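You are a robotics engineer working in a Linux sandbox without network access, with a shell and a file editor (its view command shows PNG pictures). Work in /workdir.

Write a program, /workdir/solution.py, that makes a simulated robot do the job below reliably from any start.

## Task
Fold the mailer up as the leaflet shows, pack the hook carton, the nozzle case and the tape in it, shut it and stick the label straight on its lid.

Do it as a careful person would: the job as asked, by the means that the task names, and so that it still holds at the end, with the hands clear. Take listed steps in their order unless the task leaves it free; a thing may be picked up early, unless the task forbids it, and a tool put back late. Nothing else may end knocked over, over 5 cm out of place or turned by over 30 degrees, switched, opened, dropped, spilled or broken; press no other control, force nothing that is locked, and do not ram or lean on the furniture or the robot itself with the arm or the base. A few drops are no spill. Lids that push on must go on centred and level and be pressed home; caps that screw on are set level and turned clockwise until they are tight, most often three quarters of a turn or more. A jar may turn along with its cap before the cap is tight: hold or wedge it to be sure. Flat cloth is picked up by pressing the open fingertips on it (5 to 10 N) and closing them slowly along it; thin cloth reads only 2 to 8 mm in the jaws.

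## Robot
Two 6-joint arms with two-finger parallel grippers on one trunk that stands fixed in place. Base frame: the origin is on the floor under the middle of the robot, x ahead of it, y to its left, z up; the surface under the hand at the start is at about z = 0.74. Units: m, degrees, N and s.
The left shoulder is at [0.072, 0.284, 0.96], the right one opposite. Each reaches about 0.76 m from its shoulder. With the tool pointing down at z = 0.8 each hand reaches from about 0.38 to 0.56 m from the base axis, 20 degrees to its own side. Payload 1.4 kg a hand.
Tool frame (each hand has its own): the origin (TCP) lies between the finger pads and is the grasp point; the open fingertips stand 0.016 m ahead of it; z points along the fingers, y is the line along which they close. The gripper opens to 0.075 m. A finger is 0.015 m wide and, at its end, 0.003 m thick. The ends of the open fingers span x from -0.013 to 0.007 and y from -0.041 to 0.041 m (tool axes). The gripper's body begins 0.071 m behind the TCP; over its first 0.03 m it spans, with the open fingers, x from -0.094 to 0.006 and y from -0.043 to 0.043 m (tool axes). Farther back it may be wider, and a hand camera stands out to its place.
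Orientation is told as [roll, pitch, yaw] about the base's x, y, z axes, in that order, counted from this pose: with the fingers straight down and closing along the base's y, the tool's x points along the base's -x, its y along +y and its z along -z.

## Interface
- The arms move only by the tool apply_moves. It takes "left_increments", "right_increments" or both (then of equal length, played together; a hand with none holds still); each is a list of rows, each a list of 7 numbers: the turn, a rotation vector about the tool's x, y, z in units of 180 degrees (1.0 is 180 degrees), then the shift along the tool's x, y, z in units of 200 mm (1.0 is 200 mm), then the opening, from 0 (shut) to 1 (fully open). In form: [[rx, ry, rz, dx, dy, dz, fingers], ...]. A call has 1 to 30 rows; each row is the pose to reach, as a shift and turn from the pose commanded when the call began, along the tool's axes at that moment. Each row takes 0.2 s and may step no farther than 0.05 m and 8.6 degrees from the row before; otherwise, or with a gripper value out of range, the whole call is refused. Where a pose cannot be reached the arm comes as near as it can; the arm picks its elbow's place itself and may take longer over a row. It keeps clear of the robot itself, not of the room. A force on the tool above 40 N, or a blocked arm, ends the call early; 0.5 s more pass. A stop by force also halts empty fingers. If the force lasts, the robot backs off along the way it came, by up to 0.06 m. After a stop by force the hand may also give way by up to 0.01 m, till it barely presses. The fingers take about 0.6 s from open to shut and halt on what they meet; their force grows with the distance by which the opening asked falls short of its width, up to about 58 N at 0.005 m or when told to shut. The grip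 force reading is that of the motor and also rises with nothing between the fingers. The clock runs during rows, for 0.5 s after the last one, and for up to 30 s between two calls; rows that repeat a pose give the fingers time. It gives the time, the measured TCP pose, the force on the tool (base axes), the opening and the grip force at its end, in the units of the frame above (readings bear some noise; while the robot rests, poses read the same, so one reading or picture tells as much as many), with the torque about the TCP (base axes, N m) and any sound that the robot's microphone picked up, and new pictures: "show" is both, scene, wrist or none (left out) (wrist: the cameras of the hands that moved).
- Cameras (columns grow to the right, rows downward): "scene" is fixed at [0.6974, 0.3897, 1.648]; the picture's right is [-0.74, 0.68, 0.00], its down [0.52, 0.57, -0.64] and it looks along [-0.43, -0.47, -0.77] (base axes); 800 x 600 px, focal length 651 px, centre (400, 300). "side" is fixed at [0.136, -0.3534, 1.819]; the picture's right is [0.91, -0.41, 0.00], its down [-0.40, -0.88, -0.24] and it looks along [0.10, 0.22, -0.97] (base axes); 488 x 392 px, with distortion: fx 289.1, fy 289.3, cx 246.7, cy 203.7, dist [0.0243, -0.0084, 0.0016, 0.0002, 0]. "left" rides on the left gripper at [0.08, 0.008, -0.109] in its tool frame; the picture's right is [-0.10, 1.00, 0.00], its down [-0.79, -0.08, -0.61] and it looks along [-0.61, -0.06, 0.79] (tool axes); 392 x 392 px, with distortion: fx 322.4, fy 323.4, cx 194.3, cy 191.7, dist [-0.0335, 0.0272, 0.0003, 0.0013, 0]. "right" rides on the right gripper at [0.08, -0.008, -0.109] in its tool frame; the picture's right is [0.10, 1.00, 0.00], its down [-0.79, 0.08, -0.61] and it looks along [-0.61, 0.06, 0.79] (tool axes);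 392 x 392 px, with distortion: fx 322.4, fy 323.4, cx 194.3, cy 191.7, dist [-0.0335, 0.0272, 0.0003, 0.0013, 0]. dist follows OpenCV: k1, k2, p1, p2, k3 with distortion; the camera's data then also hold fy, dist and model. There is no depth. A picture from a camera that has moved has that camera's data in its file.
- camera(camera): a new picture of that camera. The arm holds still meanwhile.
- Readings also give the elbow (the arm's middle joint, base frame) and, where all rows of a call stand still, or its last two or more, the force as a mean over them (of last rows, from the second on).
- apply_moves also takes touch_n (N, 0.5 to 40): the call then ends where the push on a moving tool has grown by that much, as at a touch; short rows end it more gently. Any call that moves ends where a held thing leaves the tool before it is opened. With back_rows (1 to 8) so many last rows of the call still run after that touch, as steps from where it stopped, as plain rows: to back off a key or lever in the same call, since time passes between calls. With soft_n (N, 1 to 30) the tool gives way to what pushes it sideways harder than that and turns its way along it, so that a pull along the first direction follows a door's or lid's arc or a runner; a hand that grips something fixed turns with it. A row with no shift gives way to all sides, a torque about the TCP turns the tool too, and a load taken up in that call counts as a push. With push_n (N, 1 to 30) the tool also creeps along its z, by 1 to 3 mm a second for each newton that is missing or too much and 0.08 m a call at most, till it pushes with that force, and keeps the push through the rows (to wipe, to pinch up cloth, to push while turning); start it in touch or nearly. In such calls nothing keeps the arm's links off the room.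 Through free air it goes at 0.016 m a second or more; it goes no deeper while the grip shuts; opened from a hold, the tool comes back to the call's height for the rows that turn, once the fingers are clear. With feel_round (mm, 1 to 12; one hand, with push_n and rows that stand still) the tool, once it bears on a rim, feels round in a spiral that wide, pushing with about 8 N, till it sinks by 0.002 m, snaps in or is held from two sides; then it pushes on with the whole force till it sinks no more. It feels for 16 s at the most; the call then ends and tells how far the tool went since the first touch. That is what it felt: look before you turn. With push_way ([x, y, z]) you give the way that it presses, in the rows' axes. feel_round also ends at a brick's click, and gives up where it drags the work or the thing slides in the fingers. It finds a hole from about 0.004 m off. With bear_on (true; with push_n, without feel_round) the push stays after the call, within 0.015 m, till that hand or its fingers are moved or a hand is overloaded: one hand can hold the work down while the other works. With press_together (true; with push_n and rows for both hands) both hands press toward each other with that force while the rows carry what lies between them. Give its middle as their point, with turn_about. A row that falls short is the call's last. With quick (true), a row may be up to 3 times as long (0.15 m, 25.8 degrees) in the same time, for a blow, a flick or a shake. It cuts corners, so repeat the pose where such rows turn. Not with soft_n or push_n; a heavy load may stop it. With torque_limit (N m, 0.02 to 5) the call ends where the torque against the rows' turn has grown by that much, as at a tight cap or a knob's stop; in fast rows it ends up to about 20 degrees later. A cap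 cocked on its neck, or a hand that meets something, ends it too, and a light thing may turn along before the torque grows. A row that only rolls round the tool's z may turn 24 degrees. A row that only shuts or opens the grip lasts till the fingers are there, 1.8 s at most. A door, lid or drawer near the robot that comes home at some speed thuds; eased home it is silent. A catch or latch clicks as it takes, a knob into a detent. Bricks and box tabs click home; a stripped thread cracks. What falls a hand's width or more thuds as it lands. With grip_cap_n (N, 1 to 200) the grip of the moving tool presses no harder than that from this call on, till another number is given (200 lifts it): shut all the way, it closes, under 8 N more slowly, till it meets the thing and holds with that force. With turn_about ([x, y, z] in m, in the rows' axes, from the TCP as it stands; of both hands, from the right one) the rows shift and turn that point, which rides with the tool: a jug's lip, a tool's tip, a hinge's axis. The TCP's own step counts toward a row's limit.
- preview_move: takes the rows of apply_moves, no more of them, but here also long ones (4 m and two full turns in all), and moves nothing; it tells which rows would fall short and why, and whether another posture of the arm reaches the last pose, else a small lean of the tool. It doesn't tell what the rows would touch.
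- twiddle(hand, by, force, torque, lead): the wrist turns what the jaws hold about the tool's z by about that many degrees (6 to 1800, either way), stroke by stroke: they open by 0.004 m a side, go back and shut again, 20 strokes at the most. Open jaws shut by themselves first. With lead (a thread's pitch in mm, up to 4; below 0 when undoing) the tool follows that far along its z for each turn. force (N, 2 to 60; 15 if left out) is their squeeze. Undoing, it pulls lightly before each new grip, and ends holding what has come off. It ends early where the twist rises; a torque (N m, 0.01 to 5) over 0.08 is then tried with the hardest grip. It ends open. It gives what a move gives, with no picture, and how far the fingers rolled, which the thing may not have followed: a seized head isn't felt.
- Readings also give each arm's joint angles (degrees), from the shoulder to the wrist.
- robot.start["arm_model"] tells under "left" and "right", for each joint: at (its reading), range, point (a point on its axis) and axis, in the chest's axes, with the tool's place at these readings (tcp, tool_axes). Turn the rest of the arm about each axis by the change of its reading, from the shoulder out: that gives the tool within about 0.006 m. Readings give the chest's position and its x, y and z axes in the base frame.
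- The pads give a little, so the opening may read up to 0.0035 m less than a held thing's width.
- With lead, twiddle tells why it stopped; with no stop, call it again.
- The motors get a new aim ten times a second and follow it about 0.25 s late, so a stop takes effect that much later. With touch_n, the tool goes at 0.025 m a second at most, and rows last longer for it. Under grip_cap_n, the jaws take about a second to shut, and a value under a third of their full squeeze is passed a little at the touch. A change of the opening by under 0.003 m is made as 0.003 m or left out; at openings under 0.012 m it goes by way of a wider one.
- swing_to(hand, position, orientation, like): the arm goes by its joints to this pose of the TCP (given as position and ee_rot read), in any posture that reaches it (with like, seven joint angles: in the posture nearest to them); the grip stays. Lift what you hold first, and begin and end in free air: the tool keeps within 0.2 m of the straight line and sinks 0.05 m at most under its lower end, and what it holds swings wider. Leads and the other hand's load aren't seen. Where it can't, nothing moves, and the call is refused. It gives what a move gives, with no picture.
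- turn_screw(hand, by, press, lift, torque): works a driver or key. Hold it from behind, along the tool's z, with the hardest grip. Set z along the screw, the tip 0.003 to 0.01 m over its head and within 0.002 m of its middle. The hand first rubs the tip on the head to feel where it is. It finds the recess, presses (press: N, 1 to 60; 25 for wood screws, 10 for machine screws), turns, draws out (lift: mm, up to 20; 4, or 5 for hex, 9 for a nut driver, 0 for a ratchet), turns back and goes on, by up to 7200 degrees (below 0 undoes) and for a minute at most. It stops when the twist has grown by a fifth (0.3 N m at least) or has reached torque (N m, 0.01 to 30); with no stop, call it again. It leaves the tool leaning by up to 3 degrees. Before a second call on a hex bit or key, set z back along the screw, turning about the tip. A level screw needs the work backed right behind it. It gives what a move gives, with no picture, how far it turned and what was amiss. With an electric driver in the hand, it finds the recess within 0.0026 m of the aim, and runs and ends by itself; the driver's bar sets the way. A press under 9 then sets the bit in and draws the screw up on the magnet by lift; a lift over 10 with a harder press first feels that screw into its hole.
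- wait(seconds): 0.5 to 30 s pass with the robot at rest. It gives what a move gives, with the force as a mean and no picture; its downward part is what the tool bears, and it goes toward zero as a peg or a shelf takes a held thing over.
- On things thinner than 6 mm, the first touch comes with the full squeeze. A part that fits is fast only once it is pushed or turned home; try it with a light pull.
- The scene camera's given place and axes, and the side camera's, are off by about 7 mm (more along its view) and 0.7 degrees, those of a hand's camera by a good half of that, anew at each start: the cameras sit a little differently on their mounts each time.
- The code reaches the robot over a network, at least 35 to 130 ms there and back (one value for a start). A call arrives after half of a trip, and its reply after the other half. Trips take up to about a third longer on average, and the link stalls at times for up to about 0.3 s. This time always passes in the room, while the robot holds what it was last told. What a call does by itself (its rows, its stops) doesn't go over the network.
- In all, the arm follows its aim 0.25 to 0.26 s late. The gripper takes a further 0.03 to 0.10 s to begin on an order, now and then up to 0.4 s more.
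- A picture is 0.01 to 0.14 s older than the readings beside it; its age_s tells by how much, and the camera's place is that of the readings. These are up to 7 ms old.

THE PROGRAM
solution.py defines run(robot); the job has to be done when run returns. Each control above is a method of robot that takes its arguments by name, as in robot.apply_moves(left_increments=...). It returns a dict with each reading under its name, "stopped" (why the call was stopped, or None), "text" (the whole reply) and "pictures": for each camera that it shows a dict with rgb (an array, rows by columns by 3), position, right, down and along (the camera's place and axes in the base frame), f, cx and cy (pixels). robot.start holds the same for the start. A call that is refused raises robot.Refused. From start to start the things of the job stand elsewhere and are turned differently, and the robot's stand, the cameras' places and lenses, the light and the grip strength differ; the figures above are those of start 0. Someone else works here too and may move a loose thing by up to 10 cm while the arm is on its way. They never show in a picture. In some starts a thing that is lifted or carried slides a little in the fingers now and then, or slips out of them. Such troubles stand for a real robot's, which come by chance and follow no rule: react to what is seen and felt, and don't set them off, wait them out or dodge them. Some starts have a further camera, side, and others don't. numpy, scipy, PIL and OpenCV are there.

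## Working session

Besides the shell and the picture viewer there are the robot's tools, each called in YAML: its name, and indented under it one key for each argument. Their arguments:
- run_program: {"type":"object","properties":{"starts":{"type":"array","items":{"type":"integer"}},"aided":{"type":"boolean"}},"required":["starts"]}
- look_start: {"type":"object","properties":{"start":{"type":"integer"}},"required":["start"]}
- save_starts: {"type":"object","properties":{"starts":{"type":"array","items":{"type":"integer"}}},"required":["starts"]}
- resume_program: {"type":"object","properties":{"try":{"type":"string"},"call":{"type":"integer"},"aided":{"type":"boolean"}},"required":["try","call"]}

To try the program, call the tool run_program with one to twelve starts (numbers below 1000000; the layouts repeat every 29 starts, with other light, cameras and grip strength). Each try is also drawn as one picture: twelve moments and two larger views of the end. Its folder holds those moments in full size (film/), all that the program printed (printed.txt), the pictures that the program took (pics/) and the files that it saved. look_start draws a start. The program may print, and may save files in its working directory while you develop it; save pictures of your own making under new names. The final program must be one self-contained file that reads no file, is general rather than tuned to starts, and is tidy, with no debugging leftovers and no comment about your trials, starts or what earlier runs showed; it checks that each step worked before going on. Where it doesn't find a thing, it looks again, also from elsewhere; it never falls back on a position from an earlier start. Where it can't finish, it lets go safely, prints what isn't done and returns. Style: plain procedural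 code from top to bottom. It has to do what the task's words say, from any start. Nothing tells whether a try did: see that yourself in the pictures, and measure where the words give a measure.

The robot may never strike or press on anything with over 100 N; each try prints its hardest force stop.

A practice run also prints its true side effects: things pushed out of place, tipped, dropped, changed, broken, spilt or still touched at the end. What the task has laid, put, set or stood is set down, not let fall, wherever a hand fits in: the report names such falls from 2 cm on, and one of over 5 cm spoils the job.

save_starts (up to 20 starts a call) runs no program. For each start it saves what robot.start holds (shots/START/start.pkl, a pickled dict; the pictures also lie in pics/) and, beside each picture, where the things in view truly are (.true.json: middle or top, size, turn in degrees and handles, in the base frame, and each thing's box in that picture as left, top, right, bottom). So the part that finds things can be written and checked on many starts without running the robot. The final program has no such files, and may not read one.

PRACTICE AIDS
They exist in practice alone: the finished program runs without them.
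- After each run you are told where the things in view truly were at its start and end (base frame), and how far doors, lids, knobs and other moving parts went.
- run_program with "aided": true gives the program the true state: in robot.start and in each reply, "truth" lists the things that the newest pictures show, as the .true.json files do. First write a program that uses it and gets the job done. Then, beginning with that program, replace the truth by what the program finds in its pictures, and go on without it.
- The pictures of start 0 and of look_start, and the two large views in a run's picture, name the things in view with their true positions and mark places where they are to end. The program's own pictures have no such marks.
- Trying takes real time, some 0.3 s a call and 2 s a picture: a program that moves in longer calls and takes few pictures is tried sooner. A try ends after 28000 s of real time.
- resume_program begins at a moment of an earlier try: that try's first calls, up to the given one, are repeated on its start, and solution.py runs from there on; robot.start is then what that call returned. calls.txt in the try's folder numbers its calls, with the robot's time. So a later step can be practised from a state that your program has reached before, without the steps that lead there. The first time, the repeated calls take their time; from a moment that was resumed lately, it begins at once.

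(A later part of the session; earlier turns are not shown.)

```bash
cd /workdir && wc -l src/* && cat mk.sh rel.sh && cat src/a_base.py
```

```text
  259 src/a_base.py
  242 src/b_cam.py
  110 src/c_frame.py
   47 src/d_model.py
  234 src/d_see.py
  115 src/d_spot.py
   96 src/d_z_place.py
   92 src/e_walls.py
  251 src/f_sides.py
  111 src/g_pack.py
  164 src/h_lid.py
  153 src/i_label.py
   29 src/z_run.py
 1903 total
#!/bin/bash
cd /workdir; cat src/*.py dev/devlib.py ${1:-dev/e1.py} > solution.py; python3 -m py_compile solution.py
#!/bin/bash
cd /workdir; cat src/*.py | grep -v '#dev$' > solution.py; python3 -m py_compile solution.py
"""Fold a roll-end mailer, pack three things in it, shut it and label it.

Lengths are in metres unless a name or comment says mm; angles are in degrees.
The mailer's frame has its origin on the table under the middle of the base panel,
u toward the lid, v to the left and z up.
"""
import re
from collections import namedtuple
from types import SimpleNamespace

import cv2
import numpy as np
from scipy.ndimage import map_coordinates
from scipy.optimize import least_squares
from scipy.spatial.transform import Rotation

HANDS = ("left", "right")
SIGN = {"left": 1, "right": -1}
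OTHER = {"left": "right", "right": "left"}
TABLE = 0.74
JAW = 0.075
STIFFNESS = 4.5  # of an arm against an upward push at its stiffest, N per mm
JOINT_STIFFNESS = np.array([250, 350, 170, 15, 14, 11])  # N m per radian
X, Y, Z = np.eye(3)
DOWN = np.diag([-1.0, 1.0, -1.0])
TIP = np.array([0.0, 0.0, 0.016])
LIMITS = np.array([[-148, 173], [-88, 118], [25, 175], [-88, 88], [2, 178], [-118, 118]], float)
UPPER_ARM, FOREARM, WRIST_LINK = 0.264, (0.245, 0.06), 0.074
WRIST = np.array([-0.044, 0.0, -0.1663])

S = SimpleNamespace()


class Failed(Exception):
    """A step that did not work and cannot be made good."""


# ---------------------------------------------------------------- geometry

def turn(axis, degrees):
    """Rotation matrix about a unit axis."""
    return cv2.Rodrigues(np.asarray(axis, float) * np.radians(degrees))[0]


def turn_of(R):
    """Rotation vector of a matrix, in degrees."""
    return Rotation.from_matrix(R).as_rotvec(degrees=True)


def unit(v):
    return np.asarray(v, float) / np.linalg.norm(v)


def from_angles(angles):
    return Rotation.from_euler("xyz", angles, degrees=True).as_matrix() @ DOWN


# ---------------------------------------------------------------- arms

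def joints(hand, p, R):
    """Joint angles for a tool pose; beyond the arm's length, those of the stretched arm."""
    s = SIGN[hand]
    wrist = p + R @ WRIST - [0.06, 0.3 * s, 0.96]
    heading = np.arctan2(wrist[1], wrist[0])
    out = np.array([np.cos(heading), np.sin(heading), 0.0])
    across = np.array([-out[1], out[0], 0.0])
    pitch = np.arctan2(R[:, 2] @ out, R[2, 2]) % (2 * np.pi)
    link = np.sin(pitch) * out + np.cos(pitch) * Z
    hinge = np.cos(pitch) * -out + np.sin(pitch) * Z
    end = wrist - WRIST_LINK * link
    r, h, fore = end @ out - 0.02, end[2], np.hypot(*FOREARM)
    cosine = (r * r + h * h - UPPER_ARM ** 2 - fore ** 2) / (2 * UPPER_ARM * fore)
    bend = np.arccos(np.clip(cosine, -1, 1))
    shoulder = np.arctan2(r, h) - np.arctan2(fore * np.sin(bend), UPPER_ARM + fore * np.cos(bend))
    elbow = bend + np.arctan2(FOREARM[1], FOREARM[0])
    lean = np.pi / 2 + s * np.arcsin(np.clip(R[:, 2] @ across, -1, 1))
    roll = s * np.arctan2(-R[:, 1] @ hinge, -R[:, 0] @ hinge)
    return np.degrees([-s * heading, shoulder, elbow, pitch - shoulder - elbow, lean, roll])


def arm_chain(hand, q):
    """Points along the arm from its shoulder to its wrist at these joint angles, and the tool's axes."""
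    s = SIGN[hand]
    R = turn(Z, -s * q[0])
    chain = [np.array([0.06, 0.3 * s, 0.96]) + 0.02 * R[:, 0]]
    for angle, bulge, link in zip(q[1:4], (0, FOREARM[1], 0.055), (UPPER_ARM * Z, FOREARM[0] * Z - FOREARM[1] * X, WRIST_LINK * Z)):
        R = R @ turn(Y, angle)
        chain += [chain[-1] + R @ [-bulge, 0, 0.06], chain[-1] + R @ link]
    return chain, R @ turn(X, -s * (q[4] - 90)) @ turn(Z, -s * q[5])


def tool_pose(hand, q):
    chain, R = arm_chain(hand, q)
    return chain[-1] - R @ WRIST, R


def room(hand, p, R):
    """Degrees left to the nearest joint limit at this pose."""
    q = joints(hand, p, R)
    return min((q - LIMITS[:, 0]).min(), (LIMITS[:, 1] - q).min())


def leeway(hand, p, R):
    """Spare mm between the gripper or its camera and the robot's platform and shoulders; joint limits count likewise."""
    points = p + np.array([[-0.044, 0, -0.09], [-0.044, 0, -0.16], [-0.044, 0, -0.2], [0.07, 0, -0.12]]) @ R.T
    points[:, 1] = np.abs(points[:, 1])
    gaps = [np.linalg.norm(np.maximum(np.abs(points - centre) - half, 0), axis=1)
            for centre, half in (([0, 0, 0.82], [0.15, 0.432, 0.03]), ([0.06, 0.3, 0.92], [0.05, 0.05, 0.08]))]
    return min(4 * (room(hand, *read_pose(hand, p, R)) - 3), (1000 * np.array(gaps) - [68, 68, 68, 50]).min())


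def within_reach(hand, choices, what):
    """Of (poses, result) pairs, the first result whose poses all have leeway, or else the one that lacks least."""
    best = (-12, None)
    for poses, result in choices:
        least = min(leeway(hand, *pose[:2]) for pose in poses)
        if least > 0:
            return result
        best = max(best, (least, result), key=lambda choice: choice[0])
    if best[1] is None:
        raise Failed("the %s is out of reach" % what)
    return best[1]


def true_pose(hand, p, R, errors=None):
    """Where the tool really is when the motors read this pose.

    The errors are six joint offsets, a shift of the arm's foot (mm) and the sag of two joints.
    """
    e = S.errors[hand] if errors is None else errors
    q = joints(hand, p, R)
    beyond = p - tool_pose(hand, q)[0] if q[2] < LIMITS[2, 0] else 0
    q = q + e[:6]
    q[2] += e[9] * np.sin(np.radians(q[1] + q[2]))
    q[3] += e[10] * np.sin(np.radians(q[1] + q[2] + q[3]))
    p, R = tool_pose(hand, q)
    return p + beyond + e[6:9] / 1000, R


def read_pose(hand, p, R):
    """The pose to command so that the tool really gets to this one."""
    aim_p, aim_R = p, R
    for _ in range(3):
        got_p, got_R = true_pose(hand, aim_p, aim_R)
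        aim_p, aim_R = aim_p + p - got_p, R @ got_R.T @ aim_R
    return aim_p, Rotation.from_matrix(aim_R).as_matrix()


def reading(hand):
    return np.array(S.last[hand + "_position"]), from_angles(S.last[hand + "_ee_rot"])


def where(hand):
    """The true pose of the TCP now."""
    return true_pose(hand, *reading(hand))


def aim(hand):
    """The true pose that the hand was last sent to."""
    return true_pose(hand, *S.command[hand])


def rows_between(ways, step, swing):
    """Cut each hand's list of (place, axes, opening) into equally many short rows."""
    rows = {hand: [] for hand in ways}
    now = {hand: aim(hand) for hand in ways}
    for index in range(max(len(way) for way in ways.values())):
        goal = {hand: way[min(index, len(way) - 1)] for hand, way in ways.items()}
        shift = {hand: goal[hand][0] - now[hand][0] for hand in ways}
        spin = {hand: turn_of(goal[hand][1] @ now[hand][1].T) for hand in ways}
        count = max(max(np.linalg.norm(shift[h]) / step, np.linalg.norm(spin[h]) / swing) for h in ways)
        count = max(1, int(np.ceil(count - 0.01)))
        for hand in ways:
            for part in np.arange(1, count + 1) / count:
                pose = now[hand][0] + part * shift[hand], turn(spin[hand], part) @ now[hand][1]
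                rows[hand].append((*read_pose(hand, *pose), goal[hand][2]))
            now[hand] = goal[hand][:2]
    return rows


def send(rows, **options):
    """One call of up to 30 rows. Tells why it stopped early, if it did."""
    increments = {}
    for hand in rows:
        p0, R0 = S.command[hand]
        increments[hand + "_increments"] = [
            [*(turn_of(R0.T @ R) / 180), *(R0.T @ (p - p0) / 0.2), float(np.clip(opening / JAW, 0, 1))]
            for p, R, opening in rows[hand]]
    S.last = S.robot.apply_moves(**increments, **options)
    S.heard += re.findall(r"click|thud", S.last["text"])
    stopped = S.last["stopped"]
    for hand in rows:
        p, R, S.opening[hand] = rows[hand][-1]
        short = hand + " hand out of reach" in S.last["text"]
        S.command[hand] = reading(hand) if S.last["stopped"] or short else (p, R)
        stopped = "out of reach" if short else stopped
    if S.last["stopped"]:
        # A stop also takes the load off the idle hand, which may be holding the mailer down.
        for hand in set(HANDS) - set(rows):
            before, S.command[hand] = aim(hand), reading(hand)
            if np.linalg.norm(before[0] - aim(hand)[0]) > 0.004 and "left the tool" in stopped:
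                send(rows_between({hand: [(*before, S.opening[hand])]}, 0.01, 5))
    return stopped


def move(ways, step=0.035, swing=7.5, rest=0, **options):
    """Take one or both hands through their waypoints; False if they stopped or fell short.

    Whatever slips off the fingers ends a call; the move then goes on.
    """
    rows = rows_between(ways, step, swing)
    rows = {hand: way + way[-1:] * rest for hand, way in rows.items()}
    while all(rows.values()):
        S.stopped = send({hand: way[:30] for hand, way in rows.items()}, **options)
        slipped = re.search(r"row (\d+).*left the tool", S.stopped or "")
        if slipped:
            ahead = {hand: way[int(slipped[1]) - 1:] for hand, way in rows.items()}
            rows = rows_between({hand: [(*true_pose(hand, p, R), opening) for p, R, opening in way]
                                 for hand, way in ahead.items()}, step, swing)
        elif S.stopped:
            return False
        else:
            rows = {hand: way[30:] for hand, way in rows.items()}
    return True


def go(hand, p, R, opening=None, **options):
    return move({hand: [(p, R, S.opening[hand] if opening is None else opening)]}, **options)


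def travel(goals, **options):
    """Take hands through free air to their waypoints by turning each joint evenly."""
    ways = {}
    for hand, (p, R, opening) in goals.items():
        between = np.linspace(joints(hand, *aim(hand)), joints(hand, p, R), 5)[1:-1]
        ways[hand] = [(*tool_pose(hand, q), opening) for q in between] + [(p, R, opening)]
    return move(ways, step=0.045, **options)


def park_pose(hand):
    return np.array([0.29, 0.38 * SIGN[hand], 0.97]), DOWN, S.opening[hand]


def park(*hands):
    travel({hand: park_pose(hand) for hand in hands})


def begin(robot):
    S.robot, S.last, S.heard = robot, robot.start, []
    S.command = {hand: reading(hand) for hand in HANDS}
    S.opening = {hand: S.last[hand + "_opening"] for hand in HANDS}
    S.errors = {hand: np.zeros(17) for hand in HANDS}
    S.fixed = {name: camera_of(picture) for name, picture in robot.start["pictures"].items() if name not in HANDS}
    S.folds, S.locked, S.mount = dict.fromkeys(HINGES, 0.0), set(), {}
    for hand in HANDS:
        camera, (p, R) = camera_of(robot.start["pictures"][hand]), reading(hand)
        S.mount[hand] = camera._replace(p=R.T @ (camera.p - p), R=R.T @ camera.R)
```

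```bash
cd /workdir && cat src/b_cam.py src/c_frame.py
```

```text
# ---------------------------------------------------------------- cameras

Camera = namedtuple("Camera", "p R focal centre dist")
View = namedtuple("View", "name camera rgb hands")


def camera_of(picture):
    axes = Rotation.from_matrix(np.column_stack([picture[k] for k in ("right", "down", "along")])).as_matrix()
    return Camera(np.array(picture["position"], float), axes,
                  np.array([picture["f"], picture.get("fy", picture["f"])]),
                  np.array([picture["cx"], picture["cy"]]), np.array(picture.get("dist", np.zeros(5)), float))


def nudged(camera, change):
    """The camera shifted (mm) and turned (degrees) along its parent's axes."""
    return camera._replace(p=camera.p + change[:3] / 1000, R=turn(change[3:], 1) @ camera.R)


def hand_camera(hand, read, errors=None):
    e = S.errors[hand] if errors is None else errors
    p, R = true_pose(hand, *read, e)
    mount = nudged(S.mount[hand], e[11:])
    return mount._replace(p=p + R @ mount.p, R=R @ mount.R)


def project(camera, points):
    """Pixels of points; those behind the camera or far outside its view land off the picture."""
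    local = (points - camera.p) @ camera.R
    depth = np.maximum(local[..., 2], 1e-3)
    x, y = np.clip(local[..., 0] / depth, -1.5, 1.5), np.clip(local[..., 1] / depth, -1.5, 1.5)
    k1, k2, p1, p2, k3 = camera.dist
    r2 = x * x + y * y
    gain = 1 + r2 * (k1 + r2 * (k2 + r2 * k3))
    bent = np.stack([x * gain + 2 * p1 * x * y + p2 * (r2 + 2 * x * x),
                     y * gain + p1 * (r2 + 2 * y * y) + 2 * p2 * x * y], -1)
    return bent * camera.focal + camera.centre


def look(name):
    rgb = S.robot.camera(camera=name)["pictures"][name]["rgb"]
    camera = hand_camera(name, reading(name)) if name in HANDS else S.fixed[name]
    return View(name, camera, rgb, {hand: (*where(hand), S.last[hand + "_opening"]) for hand in HANDS})


def top_view(view, centre, z, half, cell):
    """The picture laid onto a level plane: rows run along x, columns along y. Also where it has data."""
    steps = np.arange(-round(half / cell), round(half / cell) + 1) * cell
    x, y = np.meshgrid(centre[0] + steps, centre[1] + steps, indexing="ij")
    pixels = project(view.camera, np.stack([x, y, np.full_like(x, z)], -1)).astype(np.float32)
    seen = ((pixels >= 0) & (pixels <= np.array(view.rgb.shape[1::-1]) - 1)).all(-1)
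    return cv2.remap(view.rgb, pixels[..., 0], pixels[..., 1], cv2.INTER_LINEAR).astype(np.float32), seen


# ---------------------------------------------------------------- the flat blank

BOARD = 0.003
# Left half of the blank's outline (u, v in mm), in runs that have card on their right.
OUTLINE = [
    [(-118.5, 11), (-118.5, 89)],
    [(-116.5, 91), (-114.8, 115.3), (-100.6, 139.5), (-60, 139.5)],
    [(-55.1, 143), (-55.1, 158)],
    [(-51.2, 160), (-47.8, 227.3), (-42, 227.3)],
    [(-14, 227.3), (14, 227.3)],
    [(42, 227.3), (47.8, 227.3), (51.2, 160)],
    [(55.1, 158), (55.1, 143)],
    [(60, 139.5), (100.6, 139.5), (114.8, 115.3), (115.7, 104)],
    [(127.4, 102.8), (135.4, 113.6), (148.6, 126.4), (165.3, 138), (196.8, 138), (216.5, 84)],
    [(226, 77.5), (263, 77.5), (272.6, 74.4), (279.5, 67.4), (282.8, 58), (282.8, 0)]]
SLOTS = [[(17, 84.5), (39, 84.5)], [(39, 89), (17, 89)], [(-39, 84.5), (-17, 84.5)], [(-17, 89), (-39, 89)]]


def frame_of(pose):
    """Origin and axes of the mailer from its x, y and yaw."""
    return np.array([pose[0], pose[1], TABLE]), turn(Z, pose[2])


def outline_points(pose):
    """Points along the flat blank's upper edge, and the way out of the card at each."""
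    points, normals = [], []
    for line in OUTLINE + SLOTS:
        for a, b in zip(np.array(line[:-1], float), np.array(line[1:], float)):
            length, along = np.linalg.norm(b - a), unit(b - a)
            count = max(1, int((length - 3) / 4))
            for distance in 1.5 + (length - 3) * (np.arange(count) + 0.5) / count:
                for mirror in ([1, 1, 1], [1, -1, 1]):
                    points.append(np.r_[(a + distance * along) / 1000, BOARD] * mirror)
                    normals.append(np.r_[-along[1], along[0], 0] * mirror)
    origin, axes = frame_of(pose)
    return np.array(points) @ axes.T + origin, np.array(normals) @ axes.T


def find_blank(views):
    """Rough x, y and yaw of the blank, by sliding its shape over the card-coloured part of the table."""
    cell, half, centre = 0.005, 0.7, (0.4, 0.0)
    votes = 0
    for view in views:
        rgb, seen = top_view(view, centre, TABLE, half, cell)
        warmth, bright = np.log((rgb[..., 0] + 5) / (rgb[..., 2] + 5)), rgb.mean(-1)
        lit = seen & (bright > 70)
        warmth -= np.percentile(warmth[lit], 25)
        votes = votes + (lit & (warmth > 0.25) & (warmth < 0.9)) * 1.0 - (lit & (warmth < 0.18) & (bright < 215))
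    side = np.array([corner for line in OUTLINE for corner in line]) / 1000
    shape = np.vstack([side, side[::-1] * [1, -1]])
    best = (-np.inf, None)
    for yaw in range(-60, 61, 2):
        inside = np.zeros((131, 131), np.uint8)
        cv2.fillPoly(inside, [np.int32((shape @ turn(Z, yaw)[:2, :2].T / cell + 65)[:, ::-1] * 16)], 1, shift=4)
        rim = cv2.dilate(inside, np.ones((11, 11), np.uint8)) - inside
        score = cv2.filter2D(np.float32(votes), -1, np.float32(inside) - 1.5 * rim, borderType=cv2.BORDER_CONSTANT)
        row, column = np.unravel_index(score.argmax(), score.shape)
        if score.max() / inside.sum() > best[0]:
            best = (score.max() / inside.sum(), np.r_[centre + np.array([row, column]) * cell - half, yaw])
    return best


def fit_outline(view, pose, reach=40):
    """The camera's true place that puts the blank's outline on its edges in the picture.

    Gives the camera, the covariance of its place (mm, degrees) and how many edge points agree.
    """
    smooth = cv2.GaussianBlur(np.float32(view.rgb), (0, 0), 0.7)
    warmth, bright = smooth[..., 0] - smooth[..., 2], smooth.mean(-1)
    points, normals = outline_points(pose)
    change = np.zeros(6)
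    for span in [r for r in (40, 25, 15, 8, 5, 3, 3) if r <= reach]:
        camera = nudged(view.camera, change)
        pixels = project(camera, points)
        along = project(camera, points + 0.001 * np.cross(normals, Z)) - pixels
        out = np.c_[-along[:, 1], along[:, 0]] / (np.linalg.norm(along, axis=1, keepdims=True) + 1e-9)
        out *= np.sign(((project(camera, points + 0.001 * normals) - pixels) * out).sum(1, keepdims=True))
        offsets = np.arange(-span - 3, span + 3.01, 0.5)
        line = (pixels[:, None] + offsets[:, None] * out[:, None])[..., ::-1].transpose(2, 0, 1)
        warm, light = (map_coordinates(layer, line, order=1, cval=np.nan) for layer in (warmth, bright))
        drop = np.nan_to_num((warm[:, 4:-8] - warm[:, 8:-4]) * (light[:, 12:] > 70) * (light[:, :-12] > 90))
        shift, strength = peak(drop, offsets[6:-6])
        found = strength > 15
        if found.sum() < 20:
            return view.camera, None, 0
        edge = (pixels + shift[:, None] * out)[found]

        def misses(x):
            return ((project(nudged(view.camera, x), points[found]) - edge) * out[found]).sum(1)

        prior = np.diag([1 / 20 ** 2] * 3 + [1 / 6 ** 2] * 3) * max(1, span / 3) ** 3
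        change, covariance = robust_steps(misses, change, prior, max(0.5, span / 5))
    return nudged(view.camera, change), covariance, int((np.abs(misses(change)) < 0.7).sum())


def peak(profiles, offsets):
    """Place and height of each row's highest value; no height where that lies at an end."""
    rows, top = np.arange(len(profiles)), profiles.argmax(1)
    inner = np.clip(top, 1, profiles.shape[1] - 2)
    before, height, after = (profiles[rows, inner + k] for k in (-1, 0, 1))
    fraction = np.clip(0.5 * (before - after) / np.minimum(before + after - 2 * height, -1e-6), -1, 1)
    return offsets[inner] + fraction * (offsets[1] - offsets[0]), height * (top == inner)


def robust_steps(misses, x, prior, scale, count=4):
    """Gauss-Newton steps that give little weight to misses far over the scale."""
    for _ in range(count):
        miss = misses(x)
        slopes = np.column_stack([(misses(x + 0.01 * e) - miss) / 0.01 for e in np.eye(len(x))])
        weight = 1 / (1 + (miss / scale) ** 2)
        normal = slopes.T @ (weight[:, None] * slopes) + prior
        x = x - np.linalg.solve(normal, slopes.T @ (weight * miss) + prior @ x)
    return x, np.linalg.inv(normal)


# ---------------------------------------------------------------- calibration

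FINGERTIPS = np.array([[0.006, -0.039, 0.016], [0.006, 0.039, 0.016]])
ERROR_SIZES = np.array([2] * 6 + [6] * 3 + [0.7] * 2 + [4] * 3 + [0.7] * 3, float)


def fingertip_pixels(hand, views):
    """The ends of the open fingers: they stay dark while the background changes."""
    lightest = np.sort([np.float32(view.rgb).mean(-1) for view in views], 0)[-len(views) // 3]
    tips = []
    for guess in project(S.mount[hand], FINGERTIPS):
        left, top = np.int32(guess) - 40
        patch = cv2.resize(lightest[top:top + 85, left:left + 80], None, fx=4, fy=4, interpolation=cv2.INTER_CUBIC)
        dark = patch < (np.percentile(patch, 3) + np.median(patch[:100])) / 2
        _, labels, boxes, _ = cv2.connectedComponentsWithStats(np.uint8(dark))
        finger = 1 + boxes[1:, cv2.CC_STAT_AREA].argmax()
        end = boxes[finger, cv2.CC_STAT_TOP]
        tips.append([left + (np.where(labels[end + 8] == finger)[0].mean() + 0.5) / 4 - 0.5, top + end / 4 - 0.5])
    return np.array(tips)


def viewing_poses(hand, pose):
    """Tool poses of many kinds from which the hand's camera sees much of the blank."""
    s, (origin, axes) = SIGN[hand], frame_of(pose)
    poses = []
    for u, v, yaw, ahead, inward in [
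            (50, 70, -15, 0, 0), (60, 30, 20, -25, 0), (30, 60, 45, 15, 10), (80, 60, 60, -10, 30), (20, 20, 85, 0, 0),
            (40, 60, 90, 30, -5), (60, 90, 115, -10, -10), (70, 20, 110, 10, 35), (40, 100, 55, 5, -20)]:
        R = axes @ turn(Y, -ahead) @ turn(X, -s * inward) @ turn(Z, -s * yaw) @ DOWN
        target = origin + axes @ [u / 1000, s * v / 1000, 0]
        toward_shoulder = unit([0.06, 0.3 * s, TABLE] - target)
        sight = R @ [-0.5, 0, 0.866]
        for retreat in np.arange(0, 0.16, 0.02):
            camera = target + retreat * toward_shoulder + sight * 0.25 / sight[2]
            p = camera - R @ S.mount[hand].p
            if room(hand, p, R) > 5 and camera[0] > 0.2 and p[2] > TABLE + 0.09:
                poses.append((p, R))
                break
    return poses


def survey(hand, pose):
    """Look at the blank from all round; for each view the reading and the camera's place in the mailer's frame."""
    origin, axes = frame_of(pose)
    views, sightings = [], []
    for p, R in viewing_poses(hand, pose):
        go(hand, p, R, JAW, step=0.045, rest=1)
        views.append(look(hand))
        camera, covariance, count = fit_outline(views[-1], pose)
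        if count >= 50:
            spread = np.kron(np.eye(2), axes)
            covariance = spread.T @ covariance @ spread * 0.3 + np.diag([1.0] * 3 + [0.04] * 3)
            sightings.append((reading(hand), axes.T @ (camera.p - origin), axes.T @ camera.R,
                              np.linalg.cholesky(np.linalg.inv(covariance)).T))
    go(hand, *park_pose(hand), step=0.045)
    return sightings, fingertip_pixels(hand, views)


def calibrate(pose, surveys):
    """Set both arms' errors from their surveys, and give the mailer's pose in the frame that they then share."""
    def misses(x):
        origin, axes = frame_of(pose + x[:3] * [0.001, 0.001, 1])
        parts = [x[:3] / [15, 15, 2]]
        for hand, errors in zip(HANDS, x[3:].reshape(2, -1)):
            sightings, tips = surveys[hand]
            parts += [errors / ERROR_SIZES, (project(nudged(S.mount[hand], errors[11:]), FINGERTIPS) - tips).ravel() / 0.5]
            for read, p, R, weight in sightings:
                camera = hand_camera(hand, read, errors)
                parts.append(weight @ np.r_[(axes.T @ (camera.p - origin) - p) * 1000, turn_of(axes.T @ camera.R @ R.T)])
        return np.concatenate(parts)

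    fit = least_squares(misses, np.zeros(37), loss="soft_l1", f_scale=2.0, diff_step=None, max_nfev=25)
    S.errors = dict(zip(HANDS, fit.x[3:].reshape(2, -1)))
    return pose + fit.x[:3] * [0.001, 0.001, 1]
# ---------------------------------------------------------------- poses in the mailer's frame

def stance(yaw=0.0, ahead=0.0, out=0.0):
    """Axes of the left tool in the mailer's frame.

    From pointing down with the camera toward the robot, it is turned about the vertical (90 puts the camera
    inward), leans outward and then points so far ahead.
    """
    return turn(Y, -ahead) @ turn(X, -out) @ turn(Z, yaw) @ DOWN


def at(hand, point, axes, opening=0.0, finger=0, pose=None):
    """Waypoint that puts the fingertips (or with finger 1 or -1, that one's pad) at a point.

    Point and opening are in mm, in the frame of the mailer or of the given pose. All is told as for the left hand
    and mirrored for the right.
    """
    origin, frame = frame_of(S.pose if pose is None else pose)
    mirror = np.diag([1, SIGN[hand], 1])
    p = (np.array(point) - finger * opening / 2 * axes[:, 1]) / 1000 - axes @ TIP
    return origin + frame @ mirror @ p, frame @ mirror @ axes @ mirror, opening / 1000


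def trace(hand, way, pose=None, **options):
    """Take the fingertips along waypoints, each given as for at()."""
    return move({hand: [at(hand, *stop, pose=pose) for stop in way]}, **options)


def polar(angle, along, above=0.0):
    """Level distance from a crease and height of a point on a panel that is folded up by this angle."""
    c, s = np.cos(np.radians(angle)), np.sin(np.radians(angle))
    return along * c - above * s, 1.5 + along * s + above * c


def lag(hand):
    """How far the fingertips are held back from where they were sent (mm, told as for the left hand)."""
    (p, R), (aim_p, aim_R) = where(hand), aim(hand)
    return frame_of(S.pose)[1].T @ (p + R @ TIP - aim_p - aim_R @ TIP) * 1000 * [1, SIGN[hand], 1]


def tip_height(hand):
    p, R = where(hand)
    return ((p + R @ TIP)[2] - TABLE) * 1000


def bear_down(force, *hands):
    """Lower or raise the hands till each presses down with about that force."""
    for _ in range(14):
        missing = {hand: force - S.last[hand + "_ft_force"][2] for hand in hands}
        if max(map(abs, missing.values())) < 2.5:
            break
        move({hand: [(aim(hand)[0] - Z * missing[hand] / STIFFNESS / 1000, aim(hand)[1], S.opening[hand])]
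              for hand in hands}, step=0.005)


def lean_on(hand, force=16):
    """Press what the hand holds straight down on the table, by loading each joint with its share of the force."""
    q, missing = joints(hand, *reading(hand)), Z * force
    slopes = np.array([tool_pose(hand, q + 0.01 * e)[0] - tool_pose(hand, q)[0] for e in np.eye(6)]) / np.radians(0.01)
    for _ in range(3):
        q = q - np.degrees(slopes @ missing / JOINT_STIFFNESS)
        go(hand, *true_pose(hand, *tool_pose(hand, q)), step=0.01, swing=3)
        missing = Z * (force - S.last[hand + "_ft_force"][2]) * 0.7
        if missing[2] < 2.5:
            break
    rep("lean", hand)  #dev


def hold(hand, u, v, axes):
    """Pin the card to the table with the fingertips."""
    travel({hand: at(hand, (u, v, 70), axes)})
    trace(hand, [((u, v, 14), axes)])
    trace(hand, [((u, v, 3), axes)], step=0.006)
    bear_down(13, hand)


def feel_table(hand, stop):
    """Press a fingertip on the table at this stop, and tell how far over the stop the table is felt (mm)."""
    point, *rest = stop
    trace(hand, [(np.add(point, [0, 0, 12]), *rest)])
    trace(hand, [stop], step=0.005)
    start = tip_height(hand) - lag(hand)[2]
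    bear_down(13, hand)
    return tip_height(hand) - start


def lift_edge(hand, u, v, length, top=48, opening=55):
    """Pry a flat side panel off the table: one pad pushes on its cut edge and takes it up briskly by friction.

    While the edge is on the pad it holds the fingers back, which tells that it came along.
    """
    def pad(out, z):
        return (u, v + out, z), stance(0, 3, 8), opening, 1

    trace(hand, [pad(10, 50)])
    for push in (14, 17, 11, 20):
        floor = feel_table(hand, pad(10, 0))
        trace(hand, [pad(9, floor - 0.5), pad(-push, floor - 0.5)], step=0.005)
        arc = [polar(angle, length) for angle in np.linspace(0, top, 4)[1:]]
        trace(hand, [pad(out - length - push, floor + z - 2.5) for out, z in arc], step=0.02)
        held = lag(hand)[1] > 6.5
        print("lift: floor %.1f held %.1f" % (floor, lag(hand)[1]))  #dev
        trace(hand, [pad(12, 45)])
        if held:
            return
    raise Failed("a panel does not come off the table")


def pause(seconds):
    S.last = S.robot.wait(seconds=seconds)
```

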